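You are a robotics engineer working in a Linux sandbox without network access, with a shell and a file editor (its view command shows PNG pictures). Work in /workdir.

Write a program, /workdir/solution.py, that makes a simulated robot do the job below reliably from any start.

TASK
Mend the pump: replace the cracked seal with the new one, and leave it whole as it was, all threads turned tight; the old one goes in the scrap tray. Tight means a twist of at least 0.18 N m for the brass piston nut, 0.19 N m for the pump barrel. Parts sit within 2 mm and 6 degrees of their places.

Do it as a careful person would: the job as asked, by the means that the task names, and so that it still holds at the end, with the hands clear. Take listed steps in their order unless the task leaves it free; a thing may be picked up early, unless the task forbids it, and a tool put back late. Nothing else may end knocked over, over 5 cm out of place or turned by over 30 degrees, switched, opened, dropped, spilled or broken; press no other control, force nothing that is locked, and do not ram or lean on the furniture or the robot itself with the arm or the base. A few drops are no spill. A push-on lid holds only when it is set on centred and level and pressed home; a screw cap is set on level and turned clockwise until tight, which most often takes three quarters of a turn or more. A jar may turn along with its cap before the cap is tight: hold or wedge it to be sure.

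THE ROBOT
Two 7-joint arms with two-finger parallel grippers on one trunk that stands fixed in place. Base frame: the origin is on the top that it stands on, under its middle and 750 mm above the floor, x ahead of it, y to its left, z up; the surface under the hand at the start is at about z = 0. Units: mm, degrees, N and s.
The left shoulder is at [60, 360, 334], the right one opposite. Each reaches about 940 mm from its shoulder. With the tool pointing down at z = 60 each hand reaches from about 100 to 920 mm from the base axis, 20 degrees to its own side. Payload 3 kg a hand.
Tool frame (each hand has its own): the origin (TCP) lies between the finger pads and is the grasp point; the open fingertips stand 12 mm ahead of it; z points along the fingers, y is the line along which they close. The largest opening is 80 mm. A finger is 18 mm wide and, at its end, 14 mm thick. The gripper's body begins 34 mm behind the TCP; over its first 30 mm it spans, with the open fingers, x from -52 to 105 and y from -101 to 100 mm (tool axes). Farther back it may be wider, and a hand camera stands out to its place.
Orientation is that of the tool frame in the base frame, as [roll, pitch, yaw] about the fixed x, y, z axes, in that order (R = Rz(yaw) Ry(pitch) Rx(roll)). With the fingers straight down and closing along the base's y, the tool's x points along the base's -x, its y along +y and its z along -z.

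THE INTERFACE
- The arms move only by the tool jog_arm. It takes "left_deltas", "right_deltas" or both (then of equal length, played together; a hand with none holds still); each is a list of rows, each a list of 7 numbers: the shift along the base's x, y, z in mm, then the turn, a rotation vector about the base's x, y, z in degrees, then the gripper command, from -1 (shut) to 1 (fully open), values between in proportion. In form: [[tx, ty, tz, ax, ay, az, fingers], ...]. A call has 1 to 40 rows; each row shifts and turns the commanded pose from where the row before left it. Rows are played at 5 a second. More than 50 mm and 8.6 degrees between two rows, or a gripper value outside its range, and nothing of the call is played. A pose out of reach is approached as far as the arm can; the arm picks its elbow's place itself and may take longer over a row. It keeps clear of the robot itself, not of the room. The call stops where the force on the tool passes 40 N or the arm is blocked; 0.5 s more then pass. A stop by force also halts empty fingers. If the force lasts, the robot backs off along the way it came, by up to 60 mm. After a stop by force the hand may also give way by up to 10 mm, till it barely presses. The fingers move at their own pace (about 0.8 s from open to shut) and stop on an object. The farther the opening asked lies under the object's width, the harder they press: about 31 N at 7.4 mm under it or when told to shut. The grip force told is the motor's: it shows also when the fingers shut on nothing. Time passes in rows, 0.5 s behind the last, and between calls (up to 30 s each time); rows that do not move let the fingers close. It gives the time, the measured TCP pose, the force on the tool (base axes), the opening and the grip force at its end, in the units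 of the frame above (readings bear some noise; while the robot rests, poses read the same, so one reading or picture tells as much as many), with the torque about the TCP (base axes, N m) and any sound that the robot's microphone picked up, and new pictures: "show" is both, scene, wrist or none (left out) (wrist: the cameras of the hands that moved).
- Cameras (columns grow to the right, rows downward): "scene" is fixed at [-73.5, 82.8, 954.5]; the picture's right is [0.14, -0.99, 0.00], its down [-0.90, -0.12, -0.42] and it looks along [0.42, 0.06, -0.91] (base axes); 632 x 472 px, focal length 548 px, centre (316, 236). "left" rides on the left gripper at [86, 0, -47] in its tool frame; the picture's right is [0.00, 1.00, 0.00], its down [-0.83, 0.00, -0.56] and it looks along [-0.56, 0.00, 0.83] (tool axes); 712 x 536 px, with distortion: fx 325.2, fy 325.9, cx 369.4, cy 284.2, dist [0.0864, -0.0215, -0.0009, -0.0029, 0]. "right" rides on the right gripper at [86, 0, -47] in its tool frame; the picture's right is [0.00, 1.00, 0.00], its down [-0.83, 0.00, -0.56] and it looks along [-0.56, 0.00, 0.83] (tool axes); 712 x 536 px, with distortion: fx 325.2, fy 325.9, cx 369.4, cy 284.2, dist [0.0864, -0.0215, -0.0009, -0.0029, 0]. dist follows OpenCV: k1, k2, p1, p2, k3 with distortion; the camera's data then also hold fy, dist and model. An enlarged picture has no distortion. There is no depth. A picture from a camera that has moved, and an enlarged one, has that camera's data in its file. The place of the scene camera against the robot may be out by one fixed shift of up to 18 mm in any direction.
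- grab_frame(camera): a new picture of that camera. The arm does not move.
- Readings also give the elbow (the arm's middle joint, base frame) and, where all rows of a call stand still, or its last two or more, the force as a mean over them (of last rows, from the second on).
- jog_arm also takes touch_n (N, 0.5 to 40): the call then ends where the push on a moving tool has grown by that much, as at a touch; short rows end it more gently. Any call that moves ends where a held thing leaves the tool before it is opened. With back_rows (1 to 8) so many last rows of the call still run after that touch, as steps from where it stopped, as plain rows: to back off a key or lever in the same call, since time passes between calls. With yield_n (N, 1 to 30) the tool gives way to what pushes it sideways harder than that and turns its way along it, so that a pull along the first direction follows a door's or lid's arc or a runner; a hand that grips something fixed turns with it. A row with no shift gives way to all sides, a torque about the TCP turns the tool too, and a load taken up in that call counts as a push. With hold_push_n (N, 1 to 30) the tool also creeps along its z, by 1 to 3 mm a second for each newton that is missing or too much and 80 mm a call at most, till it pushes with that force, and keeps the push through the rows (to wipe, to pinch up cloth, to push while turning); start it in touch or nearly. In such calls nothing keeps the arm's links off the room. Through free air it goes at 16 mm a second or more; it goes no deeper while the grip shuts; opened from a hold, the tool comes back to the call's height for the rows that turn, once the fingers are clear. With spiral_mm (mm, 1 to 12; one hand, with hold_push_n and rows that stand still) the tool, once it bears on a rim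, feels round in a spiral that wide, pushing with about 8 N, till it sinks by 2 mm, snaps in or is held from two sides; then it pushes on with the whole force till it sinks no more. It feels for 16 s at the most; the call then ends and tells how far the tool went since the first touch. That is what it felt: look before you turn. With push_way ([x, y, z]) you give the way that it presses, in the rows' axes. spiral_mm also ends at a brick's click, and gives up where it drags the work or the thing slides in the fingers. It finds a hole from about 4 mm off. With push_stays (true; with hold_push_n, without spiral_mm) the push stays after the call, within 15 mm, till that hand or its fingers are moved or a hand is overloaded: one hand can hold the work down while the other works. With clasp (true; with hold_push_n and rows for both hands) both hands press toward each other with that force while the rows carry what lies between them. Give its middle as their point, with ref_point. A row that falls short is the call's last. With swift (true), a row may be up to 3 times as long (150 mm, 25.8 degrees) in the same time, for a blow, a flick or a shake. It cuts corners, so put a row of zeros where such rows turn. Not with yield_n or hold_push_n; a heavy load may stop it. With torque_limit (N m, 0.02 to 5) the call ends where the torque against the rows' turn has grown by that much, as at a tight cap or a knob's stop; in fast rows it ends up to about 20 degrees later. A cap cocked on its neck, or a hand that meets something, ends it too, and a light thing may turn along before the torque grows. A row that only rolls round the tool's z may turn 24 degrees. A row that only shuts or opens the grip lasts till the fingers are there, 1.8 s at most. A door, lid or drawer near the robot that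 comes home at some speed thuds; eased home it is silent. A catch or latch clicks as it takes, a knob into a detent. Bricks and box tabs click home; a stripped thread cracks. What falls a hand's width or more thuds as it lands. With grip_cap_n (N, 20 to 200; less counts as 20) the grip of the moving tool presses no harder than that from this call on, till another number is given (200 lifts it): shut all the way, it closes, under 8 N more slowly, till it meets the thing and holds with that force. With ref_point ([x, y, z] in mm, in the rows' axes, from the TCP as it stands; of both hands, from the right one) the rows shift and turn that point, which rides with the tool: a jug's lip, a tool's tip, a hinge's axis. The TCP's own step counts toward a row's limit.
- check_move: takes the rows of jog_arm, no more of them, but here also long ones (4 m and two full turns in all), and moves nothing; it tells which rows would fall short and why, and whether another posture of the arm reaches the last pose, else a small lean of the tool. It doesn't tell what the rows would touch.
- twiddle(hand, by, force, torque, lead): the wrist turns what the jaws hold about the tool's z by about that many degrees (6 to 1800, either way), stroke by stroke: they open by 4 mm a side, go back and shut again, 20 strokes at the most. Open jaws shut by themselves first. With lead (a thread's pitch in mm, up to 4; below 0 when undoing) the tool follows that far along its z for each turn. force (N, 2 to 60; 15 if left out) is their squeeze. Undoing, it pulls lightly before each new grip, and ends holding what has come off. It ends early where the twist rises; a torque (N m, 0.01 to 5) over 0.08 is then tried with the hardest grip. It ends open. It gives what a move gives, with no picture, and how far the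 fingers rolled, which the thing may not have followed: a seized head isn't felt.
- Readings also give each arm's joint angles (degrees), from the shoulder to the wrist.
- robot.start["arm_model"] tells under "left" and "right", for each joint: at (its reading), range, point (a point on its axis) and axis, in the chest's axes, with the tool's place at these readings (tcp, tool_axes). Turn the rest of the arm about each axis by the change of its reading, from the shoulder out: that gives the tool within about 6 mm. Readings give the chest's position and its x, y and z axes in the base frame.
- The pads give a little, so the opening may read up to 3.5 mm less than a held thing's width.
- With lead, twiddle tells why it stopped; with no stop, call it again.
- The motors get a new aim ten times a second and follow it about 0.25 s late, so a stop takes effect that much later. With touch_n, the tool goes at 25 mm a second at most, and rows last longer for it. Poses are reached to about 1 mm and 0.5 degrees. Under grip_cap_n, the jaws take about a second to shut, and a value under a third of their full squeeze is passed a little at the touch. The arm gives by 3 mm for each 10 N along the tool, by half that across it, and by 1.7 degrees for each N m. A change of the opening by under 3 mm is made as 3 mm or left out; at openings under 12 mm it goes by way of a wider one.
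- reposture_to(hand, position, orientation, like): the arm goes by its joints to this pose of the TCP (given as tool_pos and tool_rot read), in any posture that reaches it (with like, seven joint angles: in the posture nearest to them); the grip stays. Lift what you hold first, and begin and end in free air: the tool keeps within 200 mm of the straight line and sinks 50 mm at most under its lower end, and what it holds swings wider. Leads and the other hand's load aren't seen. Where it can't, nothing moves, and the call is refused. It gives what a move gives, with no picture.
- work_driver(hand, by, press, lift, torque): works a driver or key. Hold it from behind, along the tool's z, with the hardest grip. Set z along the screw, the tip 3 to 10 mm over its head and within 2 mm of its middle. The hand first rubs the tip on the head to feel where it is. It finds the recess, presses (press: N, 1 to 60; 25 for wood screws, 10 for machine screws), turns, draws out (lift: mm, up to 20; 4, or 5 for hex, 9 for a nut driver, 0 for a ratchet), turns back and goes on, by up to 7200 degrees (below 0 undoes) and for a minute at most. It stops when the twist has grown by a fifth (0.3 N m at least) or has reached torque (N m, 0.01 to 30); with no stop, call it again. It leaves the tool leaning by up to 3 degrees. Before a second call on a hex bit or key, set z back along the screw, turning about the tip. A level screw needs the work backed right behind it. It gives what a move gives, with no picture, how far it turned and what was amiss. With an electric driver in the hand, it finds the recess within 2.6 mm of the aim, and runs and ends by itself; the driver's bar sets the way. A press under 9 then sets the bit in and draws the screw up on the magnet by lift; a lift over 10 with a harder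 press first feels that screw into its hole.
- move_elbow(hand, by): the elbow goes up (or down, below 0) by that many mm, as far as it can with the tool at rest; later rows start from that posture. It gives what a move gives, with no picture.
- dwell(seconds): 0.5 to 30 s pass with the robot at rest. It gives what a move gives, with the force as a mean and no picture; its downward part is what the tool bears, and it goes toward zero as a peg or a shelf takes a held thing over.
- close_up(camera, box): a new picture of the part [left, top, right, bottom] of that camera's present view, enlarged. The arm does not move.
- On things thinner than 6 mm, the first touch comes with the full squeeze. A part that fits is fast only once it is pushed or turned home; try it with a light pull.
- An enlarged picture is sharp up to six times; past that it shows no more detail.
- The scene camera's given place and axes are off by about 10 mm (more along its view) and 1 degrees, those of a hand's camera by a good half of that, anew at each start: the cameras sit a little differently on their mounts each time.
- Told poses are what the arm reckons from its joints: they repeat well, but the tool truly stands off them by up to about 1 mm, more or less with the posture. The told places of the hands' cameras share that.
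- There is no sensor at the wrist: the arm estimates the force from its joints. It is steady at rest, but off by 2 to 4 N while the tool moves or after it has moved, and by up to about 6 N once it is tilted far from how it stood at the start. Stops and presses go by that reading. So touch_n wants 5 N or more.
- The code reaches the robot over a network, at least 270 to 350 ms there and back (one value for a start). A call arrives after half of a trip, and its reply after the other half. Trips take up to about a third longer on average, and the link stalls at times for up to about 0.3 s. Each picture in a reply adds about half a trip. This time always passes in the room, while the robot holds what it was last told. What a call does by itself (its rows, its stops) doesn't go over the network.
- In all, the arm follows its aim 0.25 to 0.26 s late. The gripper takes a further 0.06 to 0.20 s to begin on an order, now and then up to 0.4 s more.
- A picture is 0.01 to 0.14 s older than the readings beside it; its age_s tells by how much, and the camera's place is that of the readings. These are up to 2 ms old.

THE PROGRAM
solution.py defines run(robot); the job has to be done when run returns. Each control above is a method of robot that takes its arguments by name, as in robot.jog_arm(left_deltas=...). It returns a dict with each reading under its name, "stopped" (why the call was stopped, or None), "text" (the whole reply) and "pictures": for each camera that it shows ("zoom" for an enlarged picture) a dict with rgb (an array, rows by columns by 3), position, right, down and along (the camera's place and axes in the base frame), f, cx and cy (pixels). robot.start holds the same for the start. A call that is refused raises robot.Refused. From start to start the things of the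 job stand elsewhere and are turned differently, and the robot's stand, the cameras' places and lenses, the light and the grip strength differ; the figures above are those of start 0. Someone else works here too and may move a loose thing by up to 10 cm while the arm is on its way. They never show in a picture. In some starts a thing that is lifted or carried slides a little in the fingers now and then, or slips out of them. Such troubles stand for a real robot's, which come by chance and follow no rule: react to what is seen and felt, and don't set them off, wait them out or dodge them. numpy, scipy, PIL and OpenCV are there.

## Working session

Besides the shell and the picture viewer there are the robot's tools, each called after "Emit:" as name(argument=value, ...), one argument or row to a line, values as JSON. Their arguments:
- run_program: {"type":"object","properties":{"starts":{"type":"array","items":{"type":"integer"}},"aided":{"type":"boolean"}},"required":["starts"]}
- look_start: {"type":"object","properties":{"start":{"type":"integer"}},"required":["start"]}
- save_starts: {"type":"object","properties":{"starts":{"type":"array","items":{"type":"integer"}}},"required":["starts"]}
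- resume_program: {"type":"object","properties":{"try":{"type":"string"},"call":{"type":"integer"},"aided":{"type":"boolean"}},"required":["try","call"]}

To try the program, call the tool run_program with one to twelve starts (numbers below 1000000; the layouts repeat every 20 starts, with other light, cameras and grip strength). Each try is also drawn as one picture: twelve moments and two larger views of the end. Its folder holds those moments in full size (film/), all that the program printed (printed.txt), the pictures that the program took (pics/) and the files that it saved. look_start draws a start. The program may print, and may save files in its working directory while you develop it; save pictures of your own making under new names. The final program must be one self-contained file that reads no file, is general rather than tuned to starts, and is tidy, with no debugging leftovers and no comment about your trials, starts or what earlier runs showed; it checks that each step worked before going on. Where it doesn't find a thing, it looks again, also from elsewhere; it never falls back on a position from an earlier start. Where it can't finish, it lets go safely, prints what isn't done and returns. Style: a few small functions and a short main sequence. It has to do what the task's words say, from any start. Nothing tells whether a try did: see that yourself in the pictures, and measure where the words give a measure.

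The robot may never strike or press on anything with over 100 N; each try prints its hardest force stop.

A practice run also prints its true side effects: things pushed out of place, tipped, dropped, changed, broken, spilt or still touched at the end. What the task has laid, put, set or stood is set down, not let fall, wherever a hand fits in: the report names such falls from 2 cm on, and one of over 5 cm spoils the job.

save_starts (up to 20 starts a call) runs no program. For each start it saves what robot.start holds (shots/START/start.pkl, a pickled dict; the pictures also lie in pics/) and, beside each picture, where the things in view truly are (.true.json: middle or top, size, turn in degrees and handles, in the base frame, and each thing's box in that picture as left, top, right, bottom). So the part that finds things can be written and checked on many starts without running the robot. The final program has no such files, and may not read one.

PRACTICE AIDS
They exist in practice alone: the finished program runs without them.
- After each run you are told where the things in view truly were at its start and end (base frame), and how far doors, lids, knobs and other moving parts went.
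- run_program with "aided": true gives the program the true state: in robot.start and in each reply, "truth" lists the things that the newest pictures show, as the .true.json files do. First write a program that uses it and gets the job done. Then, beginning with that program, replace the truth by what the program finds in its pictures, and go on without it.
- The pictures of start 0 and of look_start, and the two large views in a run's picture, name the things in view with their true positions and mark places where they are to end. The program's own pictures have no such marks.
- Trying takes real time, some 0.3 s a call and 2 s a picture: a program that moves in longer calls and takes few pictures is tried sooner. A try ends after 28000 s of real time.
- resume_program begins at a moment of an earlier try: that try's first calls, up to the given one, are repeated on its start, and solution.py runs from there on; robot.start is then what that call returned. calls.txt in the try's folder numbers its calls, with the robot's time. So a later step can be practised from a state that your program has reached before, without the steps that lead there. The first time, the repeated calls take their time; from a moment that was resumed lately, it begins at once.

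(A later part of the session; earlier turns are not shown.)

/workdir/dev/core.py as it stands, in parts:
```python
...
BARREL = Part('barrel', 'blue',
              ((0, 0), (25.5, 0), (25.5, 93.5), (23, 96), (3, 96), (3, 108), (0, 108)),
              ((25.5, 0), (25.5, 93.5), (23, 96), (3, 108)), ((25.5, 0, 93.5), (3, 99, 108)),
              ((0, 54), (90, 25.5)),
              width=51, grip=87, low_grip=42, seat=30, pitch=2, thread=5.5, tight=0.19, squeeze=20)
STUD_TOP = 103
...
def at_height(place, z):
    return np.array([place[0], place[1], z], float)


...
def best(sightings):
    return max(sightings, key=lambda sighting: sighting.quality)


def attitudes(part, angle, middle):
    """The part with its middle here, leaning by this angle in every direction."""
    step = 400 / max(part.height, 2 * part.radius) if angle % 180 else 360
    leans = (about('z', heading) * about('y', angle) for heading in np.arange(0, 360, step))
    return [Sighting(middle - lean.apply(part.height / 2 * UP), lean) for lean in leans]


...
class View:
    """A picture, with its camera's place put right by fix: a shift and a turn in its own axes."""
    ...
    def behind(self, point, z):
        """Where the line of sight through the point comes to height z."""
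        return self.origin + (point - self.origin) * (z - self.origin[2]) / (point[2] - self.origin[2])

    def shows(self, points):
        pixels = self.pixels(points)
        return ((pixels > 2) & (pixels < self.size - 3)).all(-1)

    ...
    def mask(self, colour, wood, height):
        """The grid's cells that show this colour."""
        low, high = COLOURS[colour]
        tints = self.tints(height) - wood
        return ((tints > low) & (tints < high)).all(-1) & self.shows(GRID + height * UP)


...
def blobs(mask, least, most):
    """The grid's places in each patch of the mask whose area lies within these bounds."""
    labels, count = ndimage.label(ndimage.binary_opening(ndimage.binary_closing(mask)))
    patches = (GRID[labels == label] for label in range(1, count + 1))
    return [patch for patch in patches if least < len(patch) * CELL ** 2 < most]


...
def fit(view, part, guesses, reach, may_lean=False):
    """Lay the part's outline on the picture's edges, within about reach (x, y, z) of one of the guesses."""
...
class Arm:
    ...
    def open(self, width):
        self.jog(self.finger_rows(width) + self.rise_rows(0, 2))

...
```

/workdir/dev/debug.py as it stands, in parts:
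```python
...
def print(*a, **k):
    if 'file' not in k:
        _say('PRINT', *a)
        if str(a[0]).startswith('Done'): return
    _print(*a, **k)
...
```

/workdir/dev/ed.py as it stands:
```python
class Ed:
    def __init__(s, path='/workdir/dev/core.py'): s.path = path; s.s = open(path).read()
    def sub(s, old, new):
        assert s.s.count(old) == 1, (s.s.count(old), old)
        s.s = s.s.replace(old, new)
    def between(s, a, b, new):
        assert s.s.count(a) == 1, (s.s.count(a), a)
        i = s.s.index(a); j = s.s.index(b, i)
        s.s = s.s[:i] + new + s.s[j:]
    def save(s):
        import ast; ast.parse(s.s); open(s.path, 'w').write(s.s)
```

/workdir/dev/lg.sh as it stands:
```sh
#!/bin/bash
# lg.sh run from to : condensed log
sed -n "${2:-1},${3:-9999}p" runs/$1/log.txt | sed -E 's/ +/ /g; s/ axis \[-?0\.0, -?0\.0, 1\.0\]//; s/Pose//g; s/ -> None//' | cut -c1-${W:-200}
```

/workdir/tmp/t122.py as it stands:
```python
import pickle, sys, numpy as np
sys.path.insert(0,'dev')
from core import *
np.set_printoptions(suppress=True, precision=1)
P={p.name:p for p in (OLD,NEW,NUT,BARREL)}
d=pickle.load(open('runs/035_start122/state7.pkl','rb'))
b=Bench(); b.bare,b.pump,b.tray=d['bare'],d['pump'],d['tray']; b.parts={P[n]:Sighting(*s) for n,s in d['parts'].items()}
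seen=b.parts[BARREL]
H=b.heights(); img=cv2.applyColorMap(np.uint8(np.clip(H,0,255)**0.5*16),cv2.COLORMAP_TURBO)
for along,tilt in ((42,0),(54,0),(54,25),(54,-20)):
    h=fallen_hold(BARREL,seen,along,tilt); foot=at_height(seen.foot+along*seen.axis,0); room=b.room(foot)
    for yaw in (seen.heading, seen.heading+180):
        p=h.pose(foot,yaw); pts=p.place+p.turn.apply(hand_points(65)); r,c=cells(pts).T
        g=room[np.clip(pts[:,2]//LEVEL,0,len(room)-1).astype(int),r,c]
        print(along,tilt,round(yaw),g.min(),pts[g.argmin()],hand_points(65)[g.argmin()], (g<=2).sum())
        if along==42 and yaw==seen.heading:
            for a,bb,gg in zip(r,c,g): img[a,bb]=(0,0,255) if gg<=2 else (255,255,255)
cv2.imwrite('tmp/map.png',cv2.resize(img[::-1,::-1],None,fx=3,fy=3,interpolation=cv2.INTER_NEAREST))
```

```bash
cd /workdir && W=260 dev/lg.sh 035_start132 120 168 | grep -v "fit .*q0.[0-5]"; python3 tmp/t122.py; ls runs/035_start122/pics | tail -8; cat runs/035_start122/pics/000_scene.json | head -c 600
```

```text
 374.6 #215 ==== STEP 4 put_on (new seal)
 374.6 #215 locate (new seal)
 379.6 #219 checks failed: {"the arm would meet the robot's body": 1}
 410.6 #229 fit new seal guess [89. 41. 0.] Seen([89.4 42.2 0. ] q0.99) err [-0.6 0.2 0. ] tilt 0 yaw -62.0
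 410.6 #229 take_standing (new seal [89.4 42.2 0. ] False)
 410.6 #253 checks failed: {"the arm would meet the robot's body": 24}
 410.6 #253 way_to (Hold(new seal [ 0. 0. 14.5] 0.0) [89.4 42.2 0. ]) | at ([ 88.4 40.9 169.5] 180 -0) w 58.9 0.0 q [ 86 -8 0 156 0 32 -94] F [ 0.9 0.2 -0.2]
 426.8 #254 parked right [ 329.9 -519.3 400.3] [ 21 -60 -37 146 -31 88 -88] [-146.2 -494. 550. ]
 429.2 #257 checks failed: {"the arm would meet the robot's body": 1}
 429.2 #257 way_to (Hold(new seal [ 0. 0. 14.5] 0.0) [89.4 42.2 0. ]) -> way3 to ([89.4 42.2 14.5] -166 0) | at ([289.9 199.3 399.7] -90 1) w 80.0 0.1 q [ 66 -57 -22 151 -19 85 -34] F [ 0.3 1.5 -1.3]
 429.2 #259 checks failed: {"the arm would meet the robot's body": 1}
 429.2 #259 way_to (Hold(new seal [ 0. 0. 14.5] 0.0) [89.4 42.2 0. ]) -> way3 to ([89.4 42.2 14.5] -166 0) | at ([289.9 199.3 399.7] -90 1) w 80.0 0.1 q [ 66 -57 -22 151 -19 85 -34] F [ 0.3 1.5 -1.3]
 429.2 #259 pick (Hold(new seal [ 0. 0. 14.5] 0.0))
 429.2 #261 checks failed: {"the arm would meet the robot's body": 1}
 429.2 #261 way_to (Hold(new seal [ 0. 0. 14.5] 0.0) [89.4 42.2 0. ] None) -> way3 to ([89.4 42.2 14.5] -166 0) | at ([289.9 199.3 399.7] -90 1) w 80.0 0.1 q [ 66 -57 -22 151 -19 85 -34] F [ 0.3 1.5 -1.3]
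 438.4 #264 fit new seal guess [89.4 42.2 0. ] Seen([89.9 41.1 0.3] q0.93) err [-0.1 -0.9 0.3] tilt 0 yaw -62.0
 442.9 #266 >> stopped in row 8 (left hand): the arm was blocked (arm near the robot's body); the commanded pose is now the measured one
 442.9 #266 :: stopped in row 8 (left hand): the arm was blocked (arm near [90.4 41. 30.7] [ 0. -0.2 -0.6] [0.02, 0.08, -0.14] [ 99 14 -4 165 37 1 -108]
 444.2 #267 >> stopped in row 3 (left hand): the arm was blocked (arm near the robot's body); the commanded pose is now the measured one
 444.2 #267 :: stopped in row 3 (left hand): the arm was blocked (arm near [90.2 41.2 27.6] [ 1. 0.2 -1.6] [-0.05, 0.13, -0.14] [ 97 15 -3 165 38 1 -109]
 445.4 #268 >> stopped in row 2 (left hand): the arm was blocked (arm near the robot's body); the commanded pose is now the measured one
 445.4 #268 :: stopped in row 2 (left hand): the arm was blocked (arm near [90.1 41.2 27. ] [-0.2 1.4 -1.2] [-0.15, 0.12, -0.04] [ 97 15 -2 165 38 0 -109]
 446.6 #269 >> stopped in row 2 (left hand): the arm was blocked (arm near the robot's body); the commanded pose is now the measured one
 446.6 #269 :: stopped in row 2 (left hand): the arm was blocked (arm near [90. 41. 26.3] [ 0.2 0.3 -1.9] [-0.19, 0.12, -0.12] [ 97 15 -2 165 38 0 -109]
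 446.6 #269 recover ()
 457.8 #272 locate (new seal)
 460.0 #275 fit new seal guess [89.9 41.1 0.3] Seen([89.9 41.2 0.3] q1.00) err [-0.1 -0.8 0.3] tilt 0 yaw -62.0
 460.0 #275 take (new seal [154.3 110.1 87. ])
 460.0 #275 take_standing (new seal [154.3 110.1 87. ] False)
 466.3 #276 parked left [329.6 520.5 399.4] [ 41 -75 -45 144 -43 102 -74] [-119. 594.9 473. ]
 468.7 #293 checks failed: {"the arm would meet the robot's body": 16}
 468.7 #293 way_to (Hold(new seal [ 0. 0. 14.5] 0.0) [89.9 41.2 0.3]) | at ([ 289.7 -199.6 399.6] 90 0) w 58.9 0.0 q [ 37 -52 -2 152 -2 80 -54] F [0.7 0.9 1.1]
42 0 -70 0.0 [152.4 149.4  13.5] [ -9.  -46.5  12. ] 2
42 0 110 0.0 [152.4 149.4  13.5] [ 9.  46.5 12. ] 2
54 0 -70 0.0 [150.4 155.1  13.5] [  9.  -46.5  12. ] 2
54 0 110 0.0 [150.4 155.1  13.5] [-9.  46.5 12. ] 2
54 25 -70 0.0 [154.5 143.7  10.8] [ -9.  -46.5  12. ] 4
54 25 110 0.0 [152.4 149.5  10.8] [-9.  46.5 12. ] 1
54 -20 -70 0.0 [152.  150.7  11.1] [  9.  -46.5  12. ] 1
54 -20 110 0.0 [154.9 142.5  11.1] [ 9.  46.5 12. ] 4
756_zoom.json
756_zoom.png
771_zoom.json
771_zoom.png
772_right.json
772_right.png
773_zoom.json
773_zoom.png
{"position": [-329.6, -595.6, 498.5], "right": [0.8556, -0.5177, 0.0], "down": [-0.2166, -0.358, -0.9082], "along": [0.4702, 0.7771, -0.4185], "f": 570.6, "cx": 316.0, "cy": 236.0, "age_s": 0.032}
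```

View /workdir/tmp/map.png

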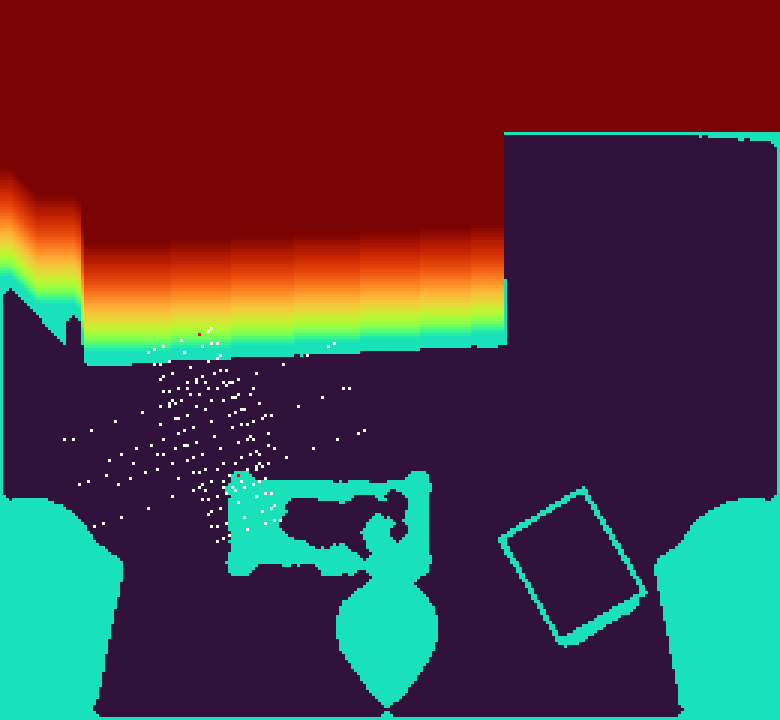

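View /workdir/runs/035_start122/pics/772_right.png

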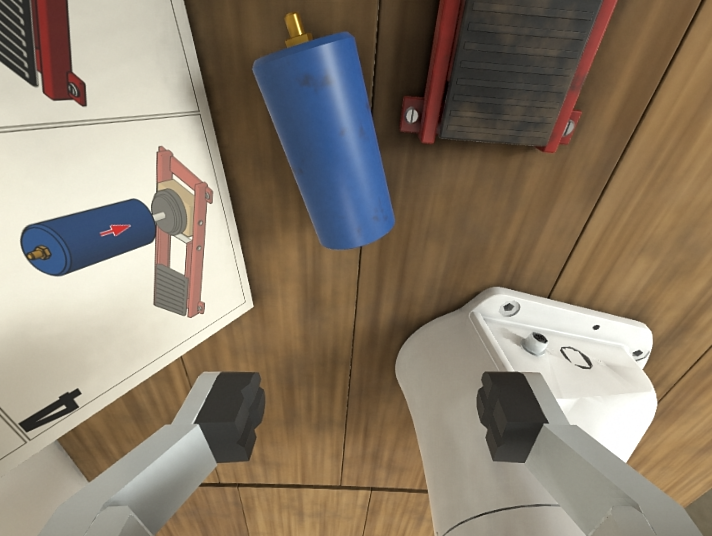

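```bash
cd /workdir && ls runs/035_start136/pics | tail -30; W=200 dev/lg.sh 035_start136 | grep -v "fit .*q0.[0-5]" | sed -n 30,75p
```

```text
274_zoom.json
274_zoom.png
278_left.json
278_left.png
281_zoom.json
281_zoom.png
282_left.json
282_left.png
283_zoom.json
283_zoom.png
284_zoom.json
284_zoom.png
285_zoom.json
285_zoom.png
289_zoom.json
289_zoom.png
290_left.json
290_left.png
291_zoom.json
291_zoom.png
292_zoom.json
292_zoom.png
295_zoom.json
295_zoom.png
296_left.json
296_left.png
297_zoom.json
297_zoom.png
298_zoom.json
298_zoom.png
 92.8 #59 stroke (barrel 258.26 258.26) | at ([154.9 59.6 116.5] 258 -0) w 50.0 44.3 q [ 66 5 11 151 -2 24 -180] F [-1.7 0.7 0.1]
 97.4 #61 fix [(array([-4.4, 0.4, -2.5, -0.4, 0.1, -0. ]), array([155.2, 60.2, 30. ])), (array([ 5.3, 1.6, -2.8, 0.1, -0.2, -0.1]), array([154.8, 60. , 30. ]))] main right
 97.4 #61 PRINT Done: find the pump, the tray and the new seal
 97.4 #61 ==== STEP 1 take_off (barrel)
 97.4 #61 locate (barrel)
 99.6 #64 fit barrel guess [155. 59.8 30. ] Seen([154.9 59.6 29.9] q0.92) err [-0.1 -0.4 -0.1] tilt 0 yaw -90.0
 99.6 #64 unscrew (barrel)
 99.6 #64 take_stand (barrel)
 99.6 #86 way_to (Hold(barrel [ 0. 0. 87.] 0.0) [154.8 60. 30. ] ..) -> way3 to ([154.8 60. 117. ] 249 0) | at ([155. 60.2 169.8] 249 -0) w 65.0 0.0 q [ 65 -3 12 150 2 33 -173] F [-0.9 -0.2 -0.3]
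 116.9 #90 take_stand -> (6.29 258.29) | at ([154.9 59.1 116.3] 249 -0) w 65.0 0.0 q [ 64 5 12 151 -3 24 -170] F [-2. -1.1 -0.4]
 123.9 #91 stroke (barrel 6.29 258.29) | at ([155. 59.8 117.9] 259 -0) w 50.5 43.9 q [ 64 5 13 151 -3 24 -179] F [-0.8 -1.5 1.9]
 133.1 #94 stroke (barrel 6.29 258.29) | at ([155.1 60. 118. ] 258 -0) w 51.0 44.1 q [ 64 5 13 150 -3 25 -179] F [-3.2 4.2 -0.8]
 142.8 #97 stroke (barrel 6.29 258.29) | at ([154.9 59.5 117.9] 258 -0) w 51.0 44.2 q [ 63 5 14 151 -3 24 -179] F [-1.9 -2.8 2.7]
 151.8 #100 stroke (barrel 6.29 258.29) | at ([155.1 60.2 117.7] 259 -0) w 50.5 44.1 q [ 62 5 14 150 -3 25 -179] F [-2.3 2.8 2.2]
 161.4 #103 stroke (barrel 6.29 258.29) | at ([155.1 59.3 117.4] 258 -0) w 50.2 44.1 q [ 62 5 14 151 -3 24 -179] F [-0.5 -0.5 0.6]
 162.6 #104 lift (Hold(barrel [ 0. 0. 81.9] 0.0))
 170.0 #106 free_spot (Hold(barrel [ 0. 0. 81.9] 0.0) (right))
 170.0 #107 way_to (Hold(barrel [ 0. 0. 81.9] 0.0) [240. -57. 0.]) -> way3 to ([240. -57. 81.9] 244 0) | at ([155. 59.3 213.5] 258 -0) w 49.2 39.6 q [ 62 -10 15 149 4 41 -184] F [ 0. 0.2 -1.8]
 170.0 #107 free_spot -> [240. -57. 0.] | at ([155. 59.3 213.5] 258 -0) w 49.2 39.6 q [ 62 -10 15 149 4 41 -184] F [ 0. 0.2 -1.8]
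 170.0 #107 set_down ([240. -57. 0.])
 170.0 #108 way_to (Hold(barrel [ 0. 0. 81.9] 0.0) [240. -57. 0.] None) -> way3 to ([240. -57. 81.9] 244 0) | at ([155. 59.3 213.5] 258 -0) w 49.2 39.6 q [ 62 -10 15 149 4 41 -184] F [ 0. 0.2 -1.8]
 172.7 #109 >> stopped in row 4 (right hand): the held thing left the tool; the commanded pose is now the measured one
 172.7 #109 :: stopped in row 4 (right hand): the held thing left the tool; [201.9 -6.1 211.4] [-0.2 0. -0.8] [-0.08, 0.05, -0.03] [ 59 -18 10 158 5 40 -186]
 172.7 #109 PRINT Once more: stopped in row 4 (right hand): the held thing left the tool; the commanded pose is now the measured one
 172.7 #109 recover ()
 176.9 #112 locate (barrel)
 184.0 #119 >> stopped in row 8 (right hand): the force on the tool passed its limit at 52 N (the readings are from after the stop); the commanded pose is now the measured one
 184.0 #119 :: stopped in row 8 (right hand): the force on the tool passed [193.2 -5. 172.4] [-2.2 1. 0.3] [-0.13, -0.19, -0.06] [ 54 -12 16 159 9 32 -141]
 184.0 #119 PRINT Once more: stopped in row 8 (right hand): the force on the tool passed its limit at 52 N (the readings are from after the stop); the commanded pose is now the measured one
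 184.0 #119 recover ()
 188.0 #122 locate (barrel)
 194.4 #129 >> stopped in row 5 (right hand): the force on the tool passed its limit at 52 N (the readings are from after the stop); the commanded pose is now the measured one
 194.4 #129 :: stopped in row 5 (right hand): the force on the tool passed [182.4 -4.4 172.9] [-1.7 -0.3 0.1] [-0.08, -0.22, -0.13] [ 53 -13 19 160 9 32 -126]
 194.4 #129 PRINT Once more: stopped in row 5 (right hand): the force on the tool passed its limit at 52 N (the readings are from after the stop); the commanded pose is now the measured one
 194.4 #129 recover ()
 198.0 #132 locate (barrel)
 205.6 #139 >> stopped in row 8 (right hand): the force on the tool passed its limit at 51 N (the readings are from after the stop); the commanded pose is now the measured one
 205.6 #139 :: stopped in row 8 (right hand): the force on the tool passed [167.6 -2.6 170.7] [-5.4 0.5 2.3] [0.25, -0.07, 0.33] [ 52 -14 23 161 11 32 -108]
 205.6 #139 PRINT Once more: stopped in row 8 (right hand): the force on the tool passed its limit at 51 N (the readings are from after the stop); the commanded pose is now the measured one
 205.6 #139 recover ()
 209.2 #142 locate (barrel)
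 215.3 #149 >> stopped in row 5 (right hand): the force on the tool passed its limit at 45 N (the readings are from after the stop); the commanded pose is now the measured one
 215.3 #149 :: stopped in row 5 (right hand): the force on the tool passed [155. 1.9 173.8] [-7. -0.8 2. ] [0.21, -0.18, 0.24] [ 51 -14 27 161 12 32 -88]
 215.3 #149 PRINT Once more: stopped in row 5 (right hand): the force on the tool passed its limit at 45 N (the readings are from after the stop); the commanded pose is now the measured one
 215.3 #149 recover ()
 219.3 #152 locate (barrel)
```

```bash
cd /workdir && cat > tmp/t136.py <<'EOF'
import sys, json, pickle, glob, time, os
sys.path.insert(0,'dev')
from core import *
import core
np.set_printoptions(suppress=True, precision=1)
R='runs/035_start136'
st=pickle.load(open(R+'/state1.pkl','rb'))
looks={l['call']:l for l in pickle.load(open(R+'/looks.pkl','rb'))}
def pic(path):
    d=json.load(open(path[:-4]+'.json')); d={k:(np.array(v) if isinstance(v,list) else v) for k,v in d.items()}
    d['rgb']=cv2.imread(path)[...,::-1].copy(); return d
files=sorted(glob.glob(R+'/pics/*.png'))
print([os.path.basename(f)[:-4] for f in files if int(os.path.basename(f)[:3])>105])
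print({c:(l['truth'][0]['centre'],l['truth'][0]['tilt'],l['truth'][0]['yaw']) for c,l in looks.items() if c>105 and l['truth']})
print(open(files[-1][:-4]+'.json').read())
EOF
python3 tmp/t136.py
```

```text
['139_zoom', '140_right', '141_zoom', '150_zoom', '151_right', '152_zoom', '161_zoom', '162_right', '163_zoom', '172_zoom', '173_right', '174_zoom', '183_zoom', '184_right', '185_zoom', '188_zoom', '189_right', '190_zoom', '193_zoom', '194_right', '196_zoom', '197_zoom', '200_zoom', '201_right', '202_zoom', '203_zoom', '207_zoom', '208_right', '209_zoom', '210_zoom', '213_zoom', '214_right', '215_zoom', '217_zoom', '220_zoom', '221_right', '222_zoom', '223_zoom', '224_zoom', '225_zoom', '230_zoom', '231_right', '232_zoom', '233_zoom', '234_zoom', '241_zoom', '242_left', '243_zoom', '246_zoom', '247_left', '248_zoom', '252_zoom', '253_left', '254_zoom', '255_zoom', '258_zoom', '259_left', '260_zoom', '261_zoom', '262_zoom', '263_zoom', '265_zoom', '266_zoom', '270_zoom', '271_left', '272_zoom', '273_zoom', '274_zoom', '278_left', '281_zoom', '282_left', '283_zoom', '284_zoom', '285_zoom', '289_zoom', '290_left', '291_zoom', '292_zoom', '295_zoom', '296_left', '297_zoom', '298_zoom']
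{115: ([173.0, 47.0, 121.0], 40, 84.0), 117: ([173.0, 47.0, 121.0], 40, 84.0), 125: ([177.0, 57.0, 119.0], 42, 98.0), 127: ([177.0, 57.0, 119.0], 42, 98.0), 135: ([177.0, 58.0, 119.0], 41, 100.0), 137: ([177.0, 58.0, 119.0], 41, 100.0), 145: ([178.0, 58.0, 119.0], 43, 100.0), 147: ([178.0, 58.0, 119.0], 43, 99.0), 155: ([179.0, 58.0, 120.0], 43, 99.0), 157: ([179.0, 58.0, 120.0], 43, 99.0), 160: ([179.0, 57.0, 120.0], 44, 98.0), 162: ([179.0, 57.0, 120.0], 44, 98.0), 165: ([179.0, 57.0, 120.0], 44, 98.0), 167: ([179.0, 57.0, 120.0], 44, 98.0), 168: ([179.0, 57.0, 120.0], 44, 98.0), 171: ([179.0, 57.0, 120.0], 44, 98.0), 173: ([179.0, 57.0, 120.0], 44, 98.0), 174: ([179.0, 57.0, 120.0], 44, 98.0), 177: ([179.0, 57.0, 120.0], 44, 98.0), 179: ([179.0, 57.0, 120.0], 44, 98.0), 180: ([179.0, 57.0, 120.0], 44, 98.0), 183: ([179.0, 57.0, 120.0], 44, 98.0), 185: ([179.0, 57.0, 120.0], 44, 98.0), 186: ([179.0, 57.0, 120.0], 44, 98.0), 189: ([179.0, 57.0, 120.0], 44, 98.0), 191: ([179.0, 57.0, 120.0], 44, 98.0), 192: ([179.0, 57.0, 120.0], 44, 98.0), 193: ([179.0, 57.0, 120.0], 44, 98.0), 194: ([179.0, 57.0, 120.0], 44, 98.0), 197: ([179.0, 57.0, 120.0], 44, 98.0), 199: ([179.0, 57.0, 120.0], 44, 98.0), 200: ([179.0, 57.0, 120.0], 44, 98.0), 201: ([179.0, 57.0, 120.0], 44, 98.0), 207: ([179.0, 57.0, 120.0], 44, 98.0), 209: ([179.0, 57.0, 120.0], 44, 98.0), 212: ([179.0, 57.0, 120.0], 44, 98.0), 214: ([179.0, 57.0, 120.0], 44, 98.0), 217: ([179.0, 57.0, 120.0], 44, 97.0), 219: ([179.0, 57.0, 120.0], 44, 97.0), 220: ([179.0, 57.0, 120.0], 44, 97.0), 223: ([179.0, 57.0, 120.0], 44, 97.0), 225: ([179.0, 57.0, 120.0], 44, 97.0), 226: ([179.0, 57.0, 120.0], 44, 97.0), 227: ([179.0, 57.0, 120.0], 44, 97.0), 228: ([179.0, 57.0, 120.0], 44, 97.0), 229: ([179.0, 57.0, 120.0], 44, 97.0), 230: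 ([179.0, 57.0, 120.0], 44, 97.0), 233: ([179.0, 57.0, 120.0], 44, 97.0), 235: ([179.0, 57.0, 120.0], 44, 97.0), 236: ([179.0, 57.0, 120.0], 44, 97.0), 237: ([179.0, 57.0, 120.0], 44, 97.0), 243: ([179.0, 57.0, 120.0], 44, 97.0), 245: ([179.0, 57.0, 120.0], 44, 97.0), 246: ([179.0, 57.0, 120.0], 44, 97.0), 247: ([179.0, 57.0, 120.0], 44, 97.0), 250: ([179.0, 57.0, 120.0], 44, 97.0), 252: ([179.0, 57.0, 120.0], 44, 97.0), 253: ([179.0, 57.0, 120.0], 44, 97.0), 256: ([179.0, 57.0, 120.0], 44, 97.0), 258: ([179.0, 57.0, 120.0], 44, 97.0), 259: ([179.0, 57.0, 120.0], 44, 97.0)}
{"position": [273.8, 81.1, 377.4], "right": [0.953, 0.3032, 0.0006], "down": [0.2509, -0.7895, 0.5601], "along": [0.1703, -0.5335, -0.8284], "f": 1075.5, "cx": 983.6, "cy": 892.2, "age_s": 0.038}
```

```bash
cd /workdir && cat > tmp/t136.py <<'EOF'
import sys, json, pickle, glob, time, os
sys.path.insert(0,'dev')
from core import *
import core
np.set_printoptions(suppress=True, precision=1)
R='runs/035_start136'
st=pickle.load(open(R+'/state1.pkl','rb'))
def pic(path):
    d=json.load(open(path[:-4]+'.json')); d={k:(np.array(v) if isinstance(v,list) else v) for k,v in d.items()}
    d['rgb']=cv2.imread(path)[...,::-1].copy(); return d
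files=sorted(glob.glob(R+'/pics/*.png'))
pairs=[(a,b) for a,b in zip(files,files[1:]) if 'zoom' not in a and 'zoom' in b and int(os.path.basename(a)[:3])>180]
tiles=[]
for a,b in pairs:
    tiles.append(np.hstack([cv2.resize(cv2.imread(f),(240,180)) for f in (a,b)]))
while len(tiles)%3: tiles.append(0*tiles[0])
cv2.imwrite('tmp/m136.png',np.vstack([np.hstack(tiles[i:i+3]) for i in range(0,len(tiles),3)]))
print([(os.path.basename(a),os.path.basename(b)) for a,b in pairs])
EOF
python3 tmp/t136.py
```

```text
[('184_right.png', '185_zoom.png'), ('189_right.png', '190_zoom.png'), ('194_right.png', '196_zoom.png'), ('201_right.png', '202_zoom.png'), ('208_right.png', '209_zoom.png'), ('214_right.png', '215_zoom.png'), ('221_right.png', '222_zoom.png'), ('231_right.png', '232_zoom.png'), ('242_left.png', '243_zoom.png'), ('247_left.png', '248_zoom.png'), ('253_left.png', '254_zoom.png'), ('259_left.png', '260_zoom.png'), ('271_left.png', '272_zoom.png'), ('278_left.png', '281_zoom.png'), ('282_left.png', '283_zoom.png'), ('290_left.png', '291_zoom.png'), ('296_left.png', '297_zoom.png')]
```

View /workdir/tmp/m136.png

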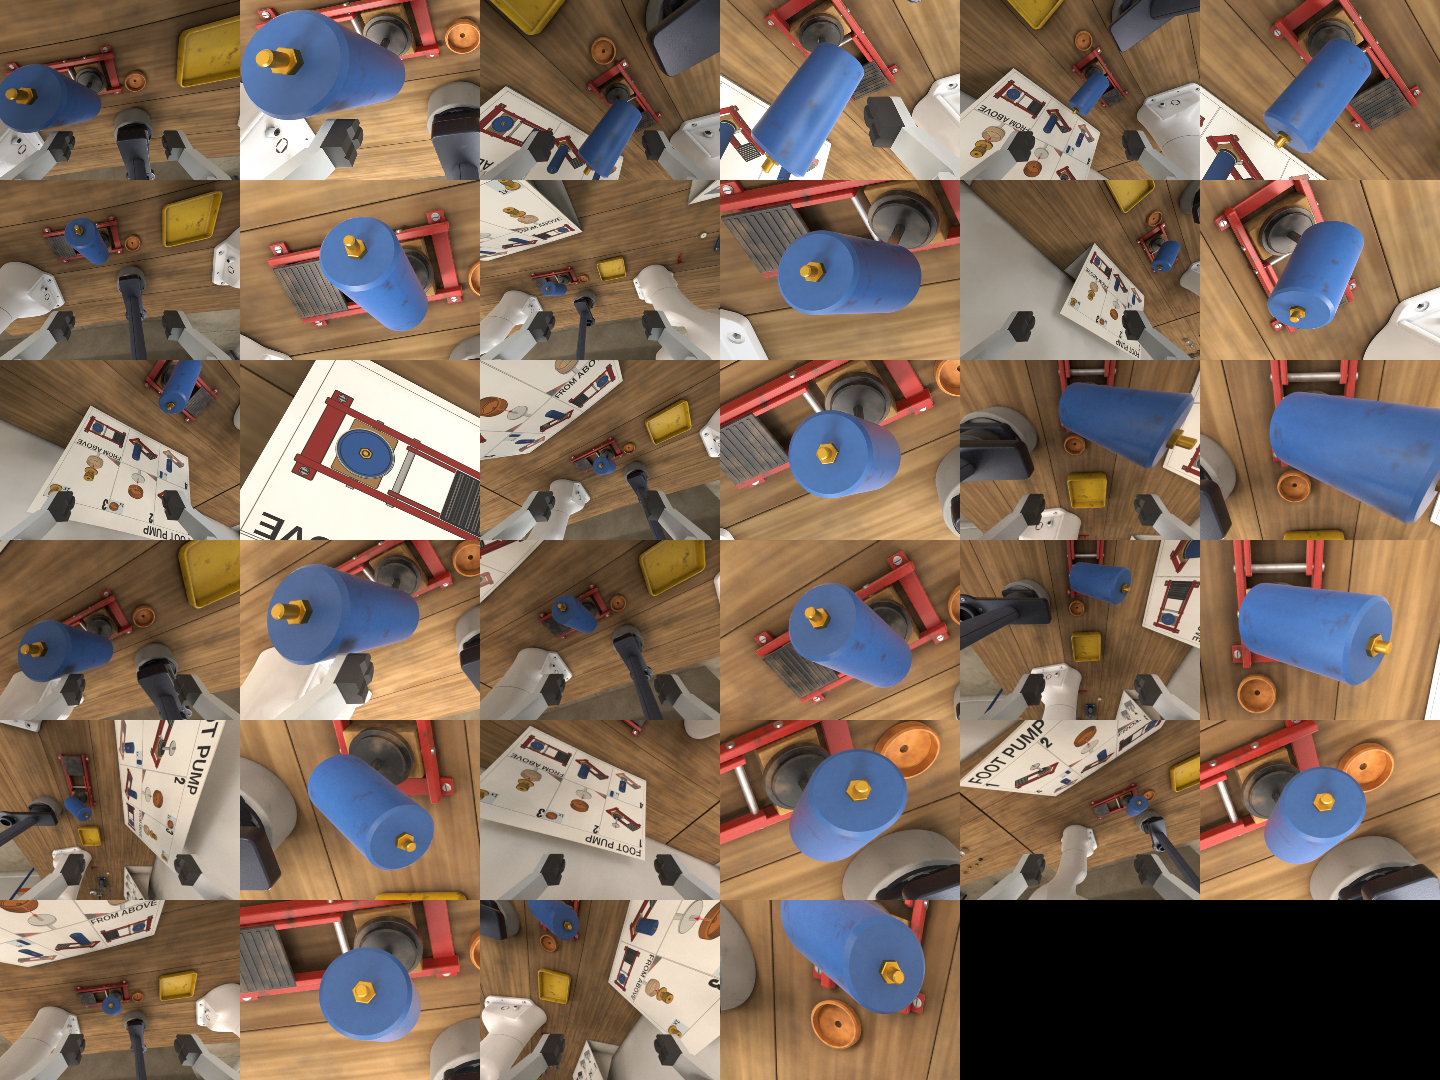

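```bash
cd /workdir && cat > tmp/e1.py <<'EOF'
import sys; sys.path.insert(0,'dev')
from ed import Ed
e=Ed()
e.sub('''from dataclasses import dataclass
''','''from dataclasses import dataclass
from functools import cached_property
''')
e.sub('''    @property
    def hull(self):
        """Points on its surface."""''','''    @cached_property
    def hull(self):
        """Points on its surface."""''')
e.sub('''def attitudes(part, angle, middle):
    """The part with its middle here, leaning by this angle in every direction."""
    step = 400 / max(part.height, 2 * part.radius) if angle % 180 else 360
''','''def attitudes(part, angle, middle, coarseness=1):
    """The part with its middle here, leaning by this angle in every direction."""
    step = coarseness * 400 / max(part.height, 2 * part.radius) if angle % 180 else 360
''')
e.sub('''    def behind(self, point, z):
        """Where the line of sight through the point comes to height z."""
        return self.origin + (point - self.origin) * (z - self.origin[2]) / (point[2] - self.origin[2])
''','''    def behind(self, points, z):
        """Where the lines of sight through the points come to height z."""
        return self.origin + (points - self.origin) * (z - self.origin[2]) / (points[..., 2:] - self.origin[2])
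''')
e.sub('''def fit(view, part, guesses, reach, may_lean=False):
''','''def fit(view, part, guesses, reach, may_lean=False, blur=0.8):
''')
e.sub('''    for blur, span in ((0.8, reach), (0.35, np.minimum(reach, 3)), (0.2, np.zeros(3))):
''','''    for blur, span in ((blur, reach), (0.44 * blur, np.minimum(reach, 3)), (0.2, np.zeros(3))):
''')
e.sub('''def camera_fix(''','''def likenesses(view, part, patch):
    """Ways for the part to lean or hang that would look like this patch of its colour, the likeliest first."""
    level = part.height / 2
    shape = cv2.convexHull(np.float32(patch[:, :2]))

    def overlap(guess):
        other = cv2.convexHull(np.float32(view.behind(guess.hull(part), level)[:, :2]))
        shared = cv2.intersectConvexConvex(shape, other)[0]
        return shared / (cv2.contourArea(shape) + cv2.contourArea(other) - shared)

    middles = [view.behind(at_height(patch.mean(0), level), z) for z in np.arange(10, STUD_TOP + level, 12)]
    guesses = [max(attitudes(part, angle, middle, 2), key=overlap)
               for angle, middle in product(range(15, 180, 15), middles)]
    return sorted(guesses, key=overlap, reverse=True)


def camera_fix(''')
e.save()
EOF
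python3 tmp/e1.py; cat > tmp/t136.py <<'EOF'
import sys, json, pickle, glob, time, os
sys.path.insert(0,'dev')
from core import *
import core
np.set_printoptions(suppress=True, precision=1)
R='runs/035_start136'
st=pickle.load(open(R+'/state1.pkl','rb'))
def pic(path):
    d=json.load(open(path[:-4]+'.json')); d={k:(np.array(v) if isinstance(v,list) else v) for k,v in d.items()}
    d['rgb']=cv2.imread(path)[...,::-1].copy(); return d
files=sorted(glob.glob(R+'/pics/*.png'))
pairs=[(a,b) for a,b in zip(files,files[1:]) if 'zoom' not in a and 'zoom' in b and int(os.path.basename(a)[:3])>180]
def one(ab):
    a,b=ab; out=''
    arm=st['arms'][0 if 'left' in a else 1]; part=BARREL
    wide,zoom=View(pic(a),arm['fix']),View(pic(b),arm['fix'])
    area = 4 * part.radius ** 2
    ps=blobs(wide.mask('blue',arm['wood'],54),0.2*area,1e9)
    ps=[p for p in ps if zoom.shows(at_height(p.mean(0),54)[None]).all()]
    if not ps: return os.path.basename(a)+' no patch'
    p=max(ps,key=len); t=time.time()
    gs=likenesses(wide,part,p); t1=time.time()
    res=[fit(zoom,part,[g],(9,9,12),True,2.0) for g in gs[:16]]
    s=best(res)
    return '%s area %.1f  t %.1f %.1f mid %s angle %.0f head %.0f q %.2f | %s'%(os.path.basename(a),len(p)*9/area,t1-t,time.time()-t1,s.foot+54*s.axis,s.angle,s.heading,s.quality,' '.join('%.2f'%r.quality for r in res))
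from multiprocessing import Pool
cv2.setNumThreads(1)
with Pool(4) as P:
    for r in P.map(one,pairs): print(r)
EOF
nproc; time python3 tmp/t136.py
```

```text
2
184_right.png area 6.3  t 1.5 10.7 mid [177.1  89.5 121.6] angle 118 head 118 q 0.62 | 0.33 0.62 0.42 0.40 0.45 0.37 0.28 0.28 0.32 0.38 0.53 0.36 0.27 0.25 0.23 0.24
189_right.png area 10.7  t 1.2 8.6 mid [218.2  88.   92.9] angle 50 head 1 q 0.54 | 0.38 0.35 0.48 0.36 0.40 0.27 0.16 0.37 0.54 0.26 0.22 0.32 0.26 0.33 0.33 0.29
194_right.png area 3.7  t 1.4 10.2 mid [179.6  56.7 118.3] angle 44 head -6 q 0.87 | 0.72 0.50 0.45 0.63 0.87 0.63 0.47 0.50 0.44 0.87 0.45 0.50 0.64 0.48 0.71 0.51
201_right.png area 2.7  t 1.3 8.8 mid [179.6  57.3 119.3] angle 44 head -7 q 0.96 | 0.95 0.95 0.95 0.96 0.95 0.96 0.95 0.95 0.95 0.51 0.51 0.50 0.43 0.41 0.95 0.41
208_right.png area 2.5  t 1.4 11.4 mid [180.5  59.  118.6] angle 44 head -6 q 0.96 | 0.95 0.95 0.95 0.96 0.96 0.94 0.30 0.37 0.96 0.94 0.25 0.95 0.94 0.48 0.95 0.28
214_right.png area 2.9  t 1.0 8.3 mid [179.8  57.8 115.8] angle 44 head -6 q 0.95 | 0.94 0.94 0.94 0.94 0.61 0.58 0.68 0.42 0.95 0.61 0.56 0.68 0.93 0.59 0.36 0.57
221_right.png area 0.2  t 1.3 11.8 mid [ 478.8  -43.2 -184.9] angle 27 head -177 q 0.78 | 0.36 0.34 0.38 0.28 0.29 0.47 0.41 0.38 0.36 0.53 0.78 0.38 0.19 0.33 0.20 0.34
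231_right.png area 2.0  t 1.0 9.6 mid [170.1  59.2 107.8] angle 136 head 174 q 0.95 | 0.71 0.90 0.91 0.72 0.91 0.87 0.72 0.86 0.91 0.85 0.86 0.32 0.85 0.95 0.73 0.27
242_left.png area 5.5  t 1.3 10.0 mid [182.   57.1 118.9] angle 47 head -7 q 0.83 | 0.44 0.39 0.37 0.39 0.38 0.81 0.66 0.36 0.44 0.83 0.47 0.39 0.81 0.40 0.27 0.30
247_left.png area 6.9  t 1.3 10.3 mid [185.3  94.1 119. ] angle 117 head 112 q 0.66 | 0.34 0.44 0.45 0.66 0.41 0.26 0.25 0.39 0.38 0.36 0.24 0.38 0.33 0.33 0.33 0.29
253_left.png area 2.8  t 1.4 10.2 mid [179.7  57.5 119.9] angle 45 head -7 q 0.92 | 0.92 0.92 0.92 0.92 0.92 0.39 0.91 0.92 0.92 0.26 0.35 0.43 0.37 0.51 0.49 0.47
259_left.png area 3.0  t 1.4 9.9 mid [180.1  56.2 119.2] angle 44 head -6 q 0.95 | 0.95 0.95 0.94 0.94 0.94 0.51 0.65 0.52 0.95 0.94 0.61 0.94 0.52 0.94 0.40 0.61
271_left.png area 2.7  t 1.3 9.1 mid [178.   56.4 121.2] angle 44 head -6 q 0.92 | 0.92 0.92 0.92 0.92 0.39 0.38 0.58 0.92 0.50 0.38 0.56 0.49 0.91 0.92 0.47 0.38
278_left.png no patch
282_left.png area 1.9  t 1.1 10.5 mid [167.3  60.8 109.5] angle 135 head 173 q 0.95 | 0.86 0.87 0.88 0.86 0.86 0.53 0.87 0.56 0.56 0.57 0.86 0.95 0.56 0.56 0.32 0.35
290_left.png area 1.8  t 1.4 9.5 mid [170.6  70.2 108.9] angle 135 head 157 q 0.98 | 0.66 0.71 0.98 0.91 0.98 0.98 0.63 0.90 0.98 0.90 0.90 0.98 0.91 0.27 0.65 0.29
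296_left.png area 1.9  t 1.3 10.9 mid [170.3  57.7 108.8] angle 136 head 174 q 0.95 | 0.88 0.88 0.88 0.45 0.88 0.54 0.36 0.46 0.53 0.45 0.37 0.38 0.88 0.51 0.47 0.95
real	0m47.778s
user	1m27.682s
sys	0m4.197s
```

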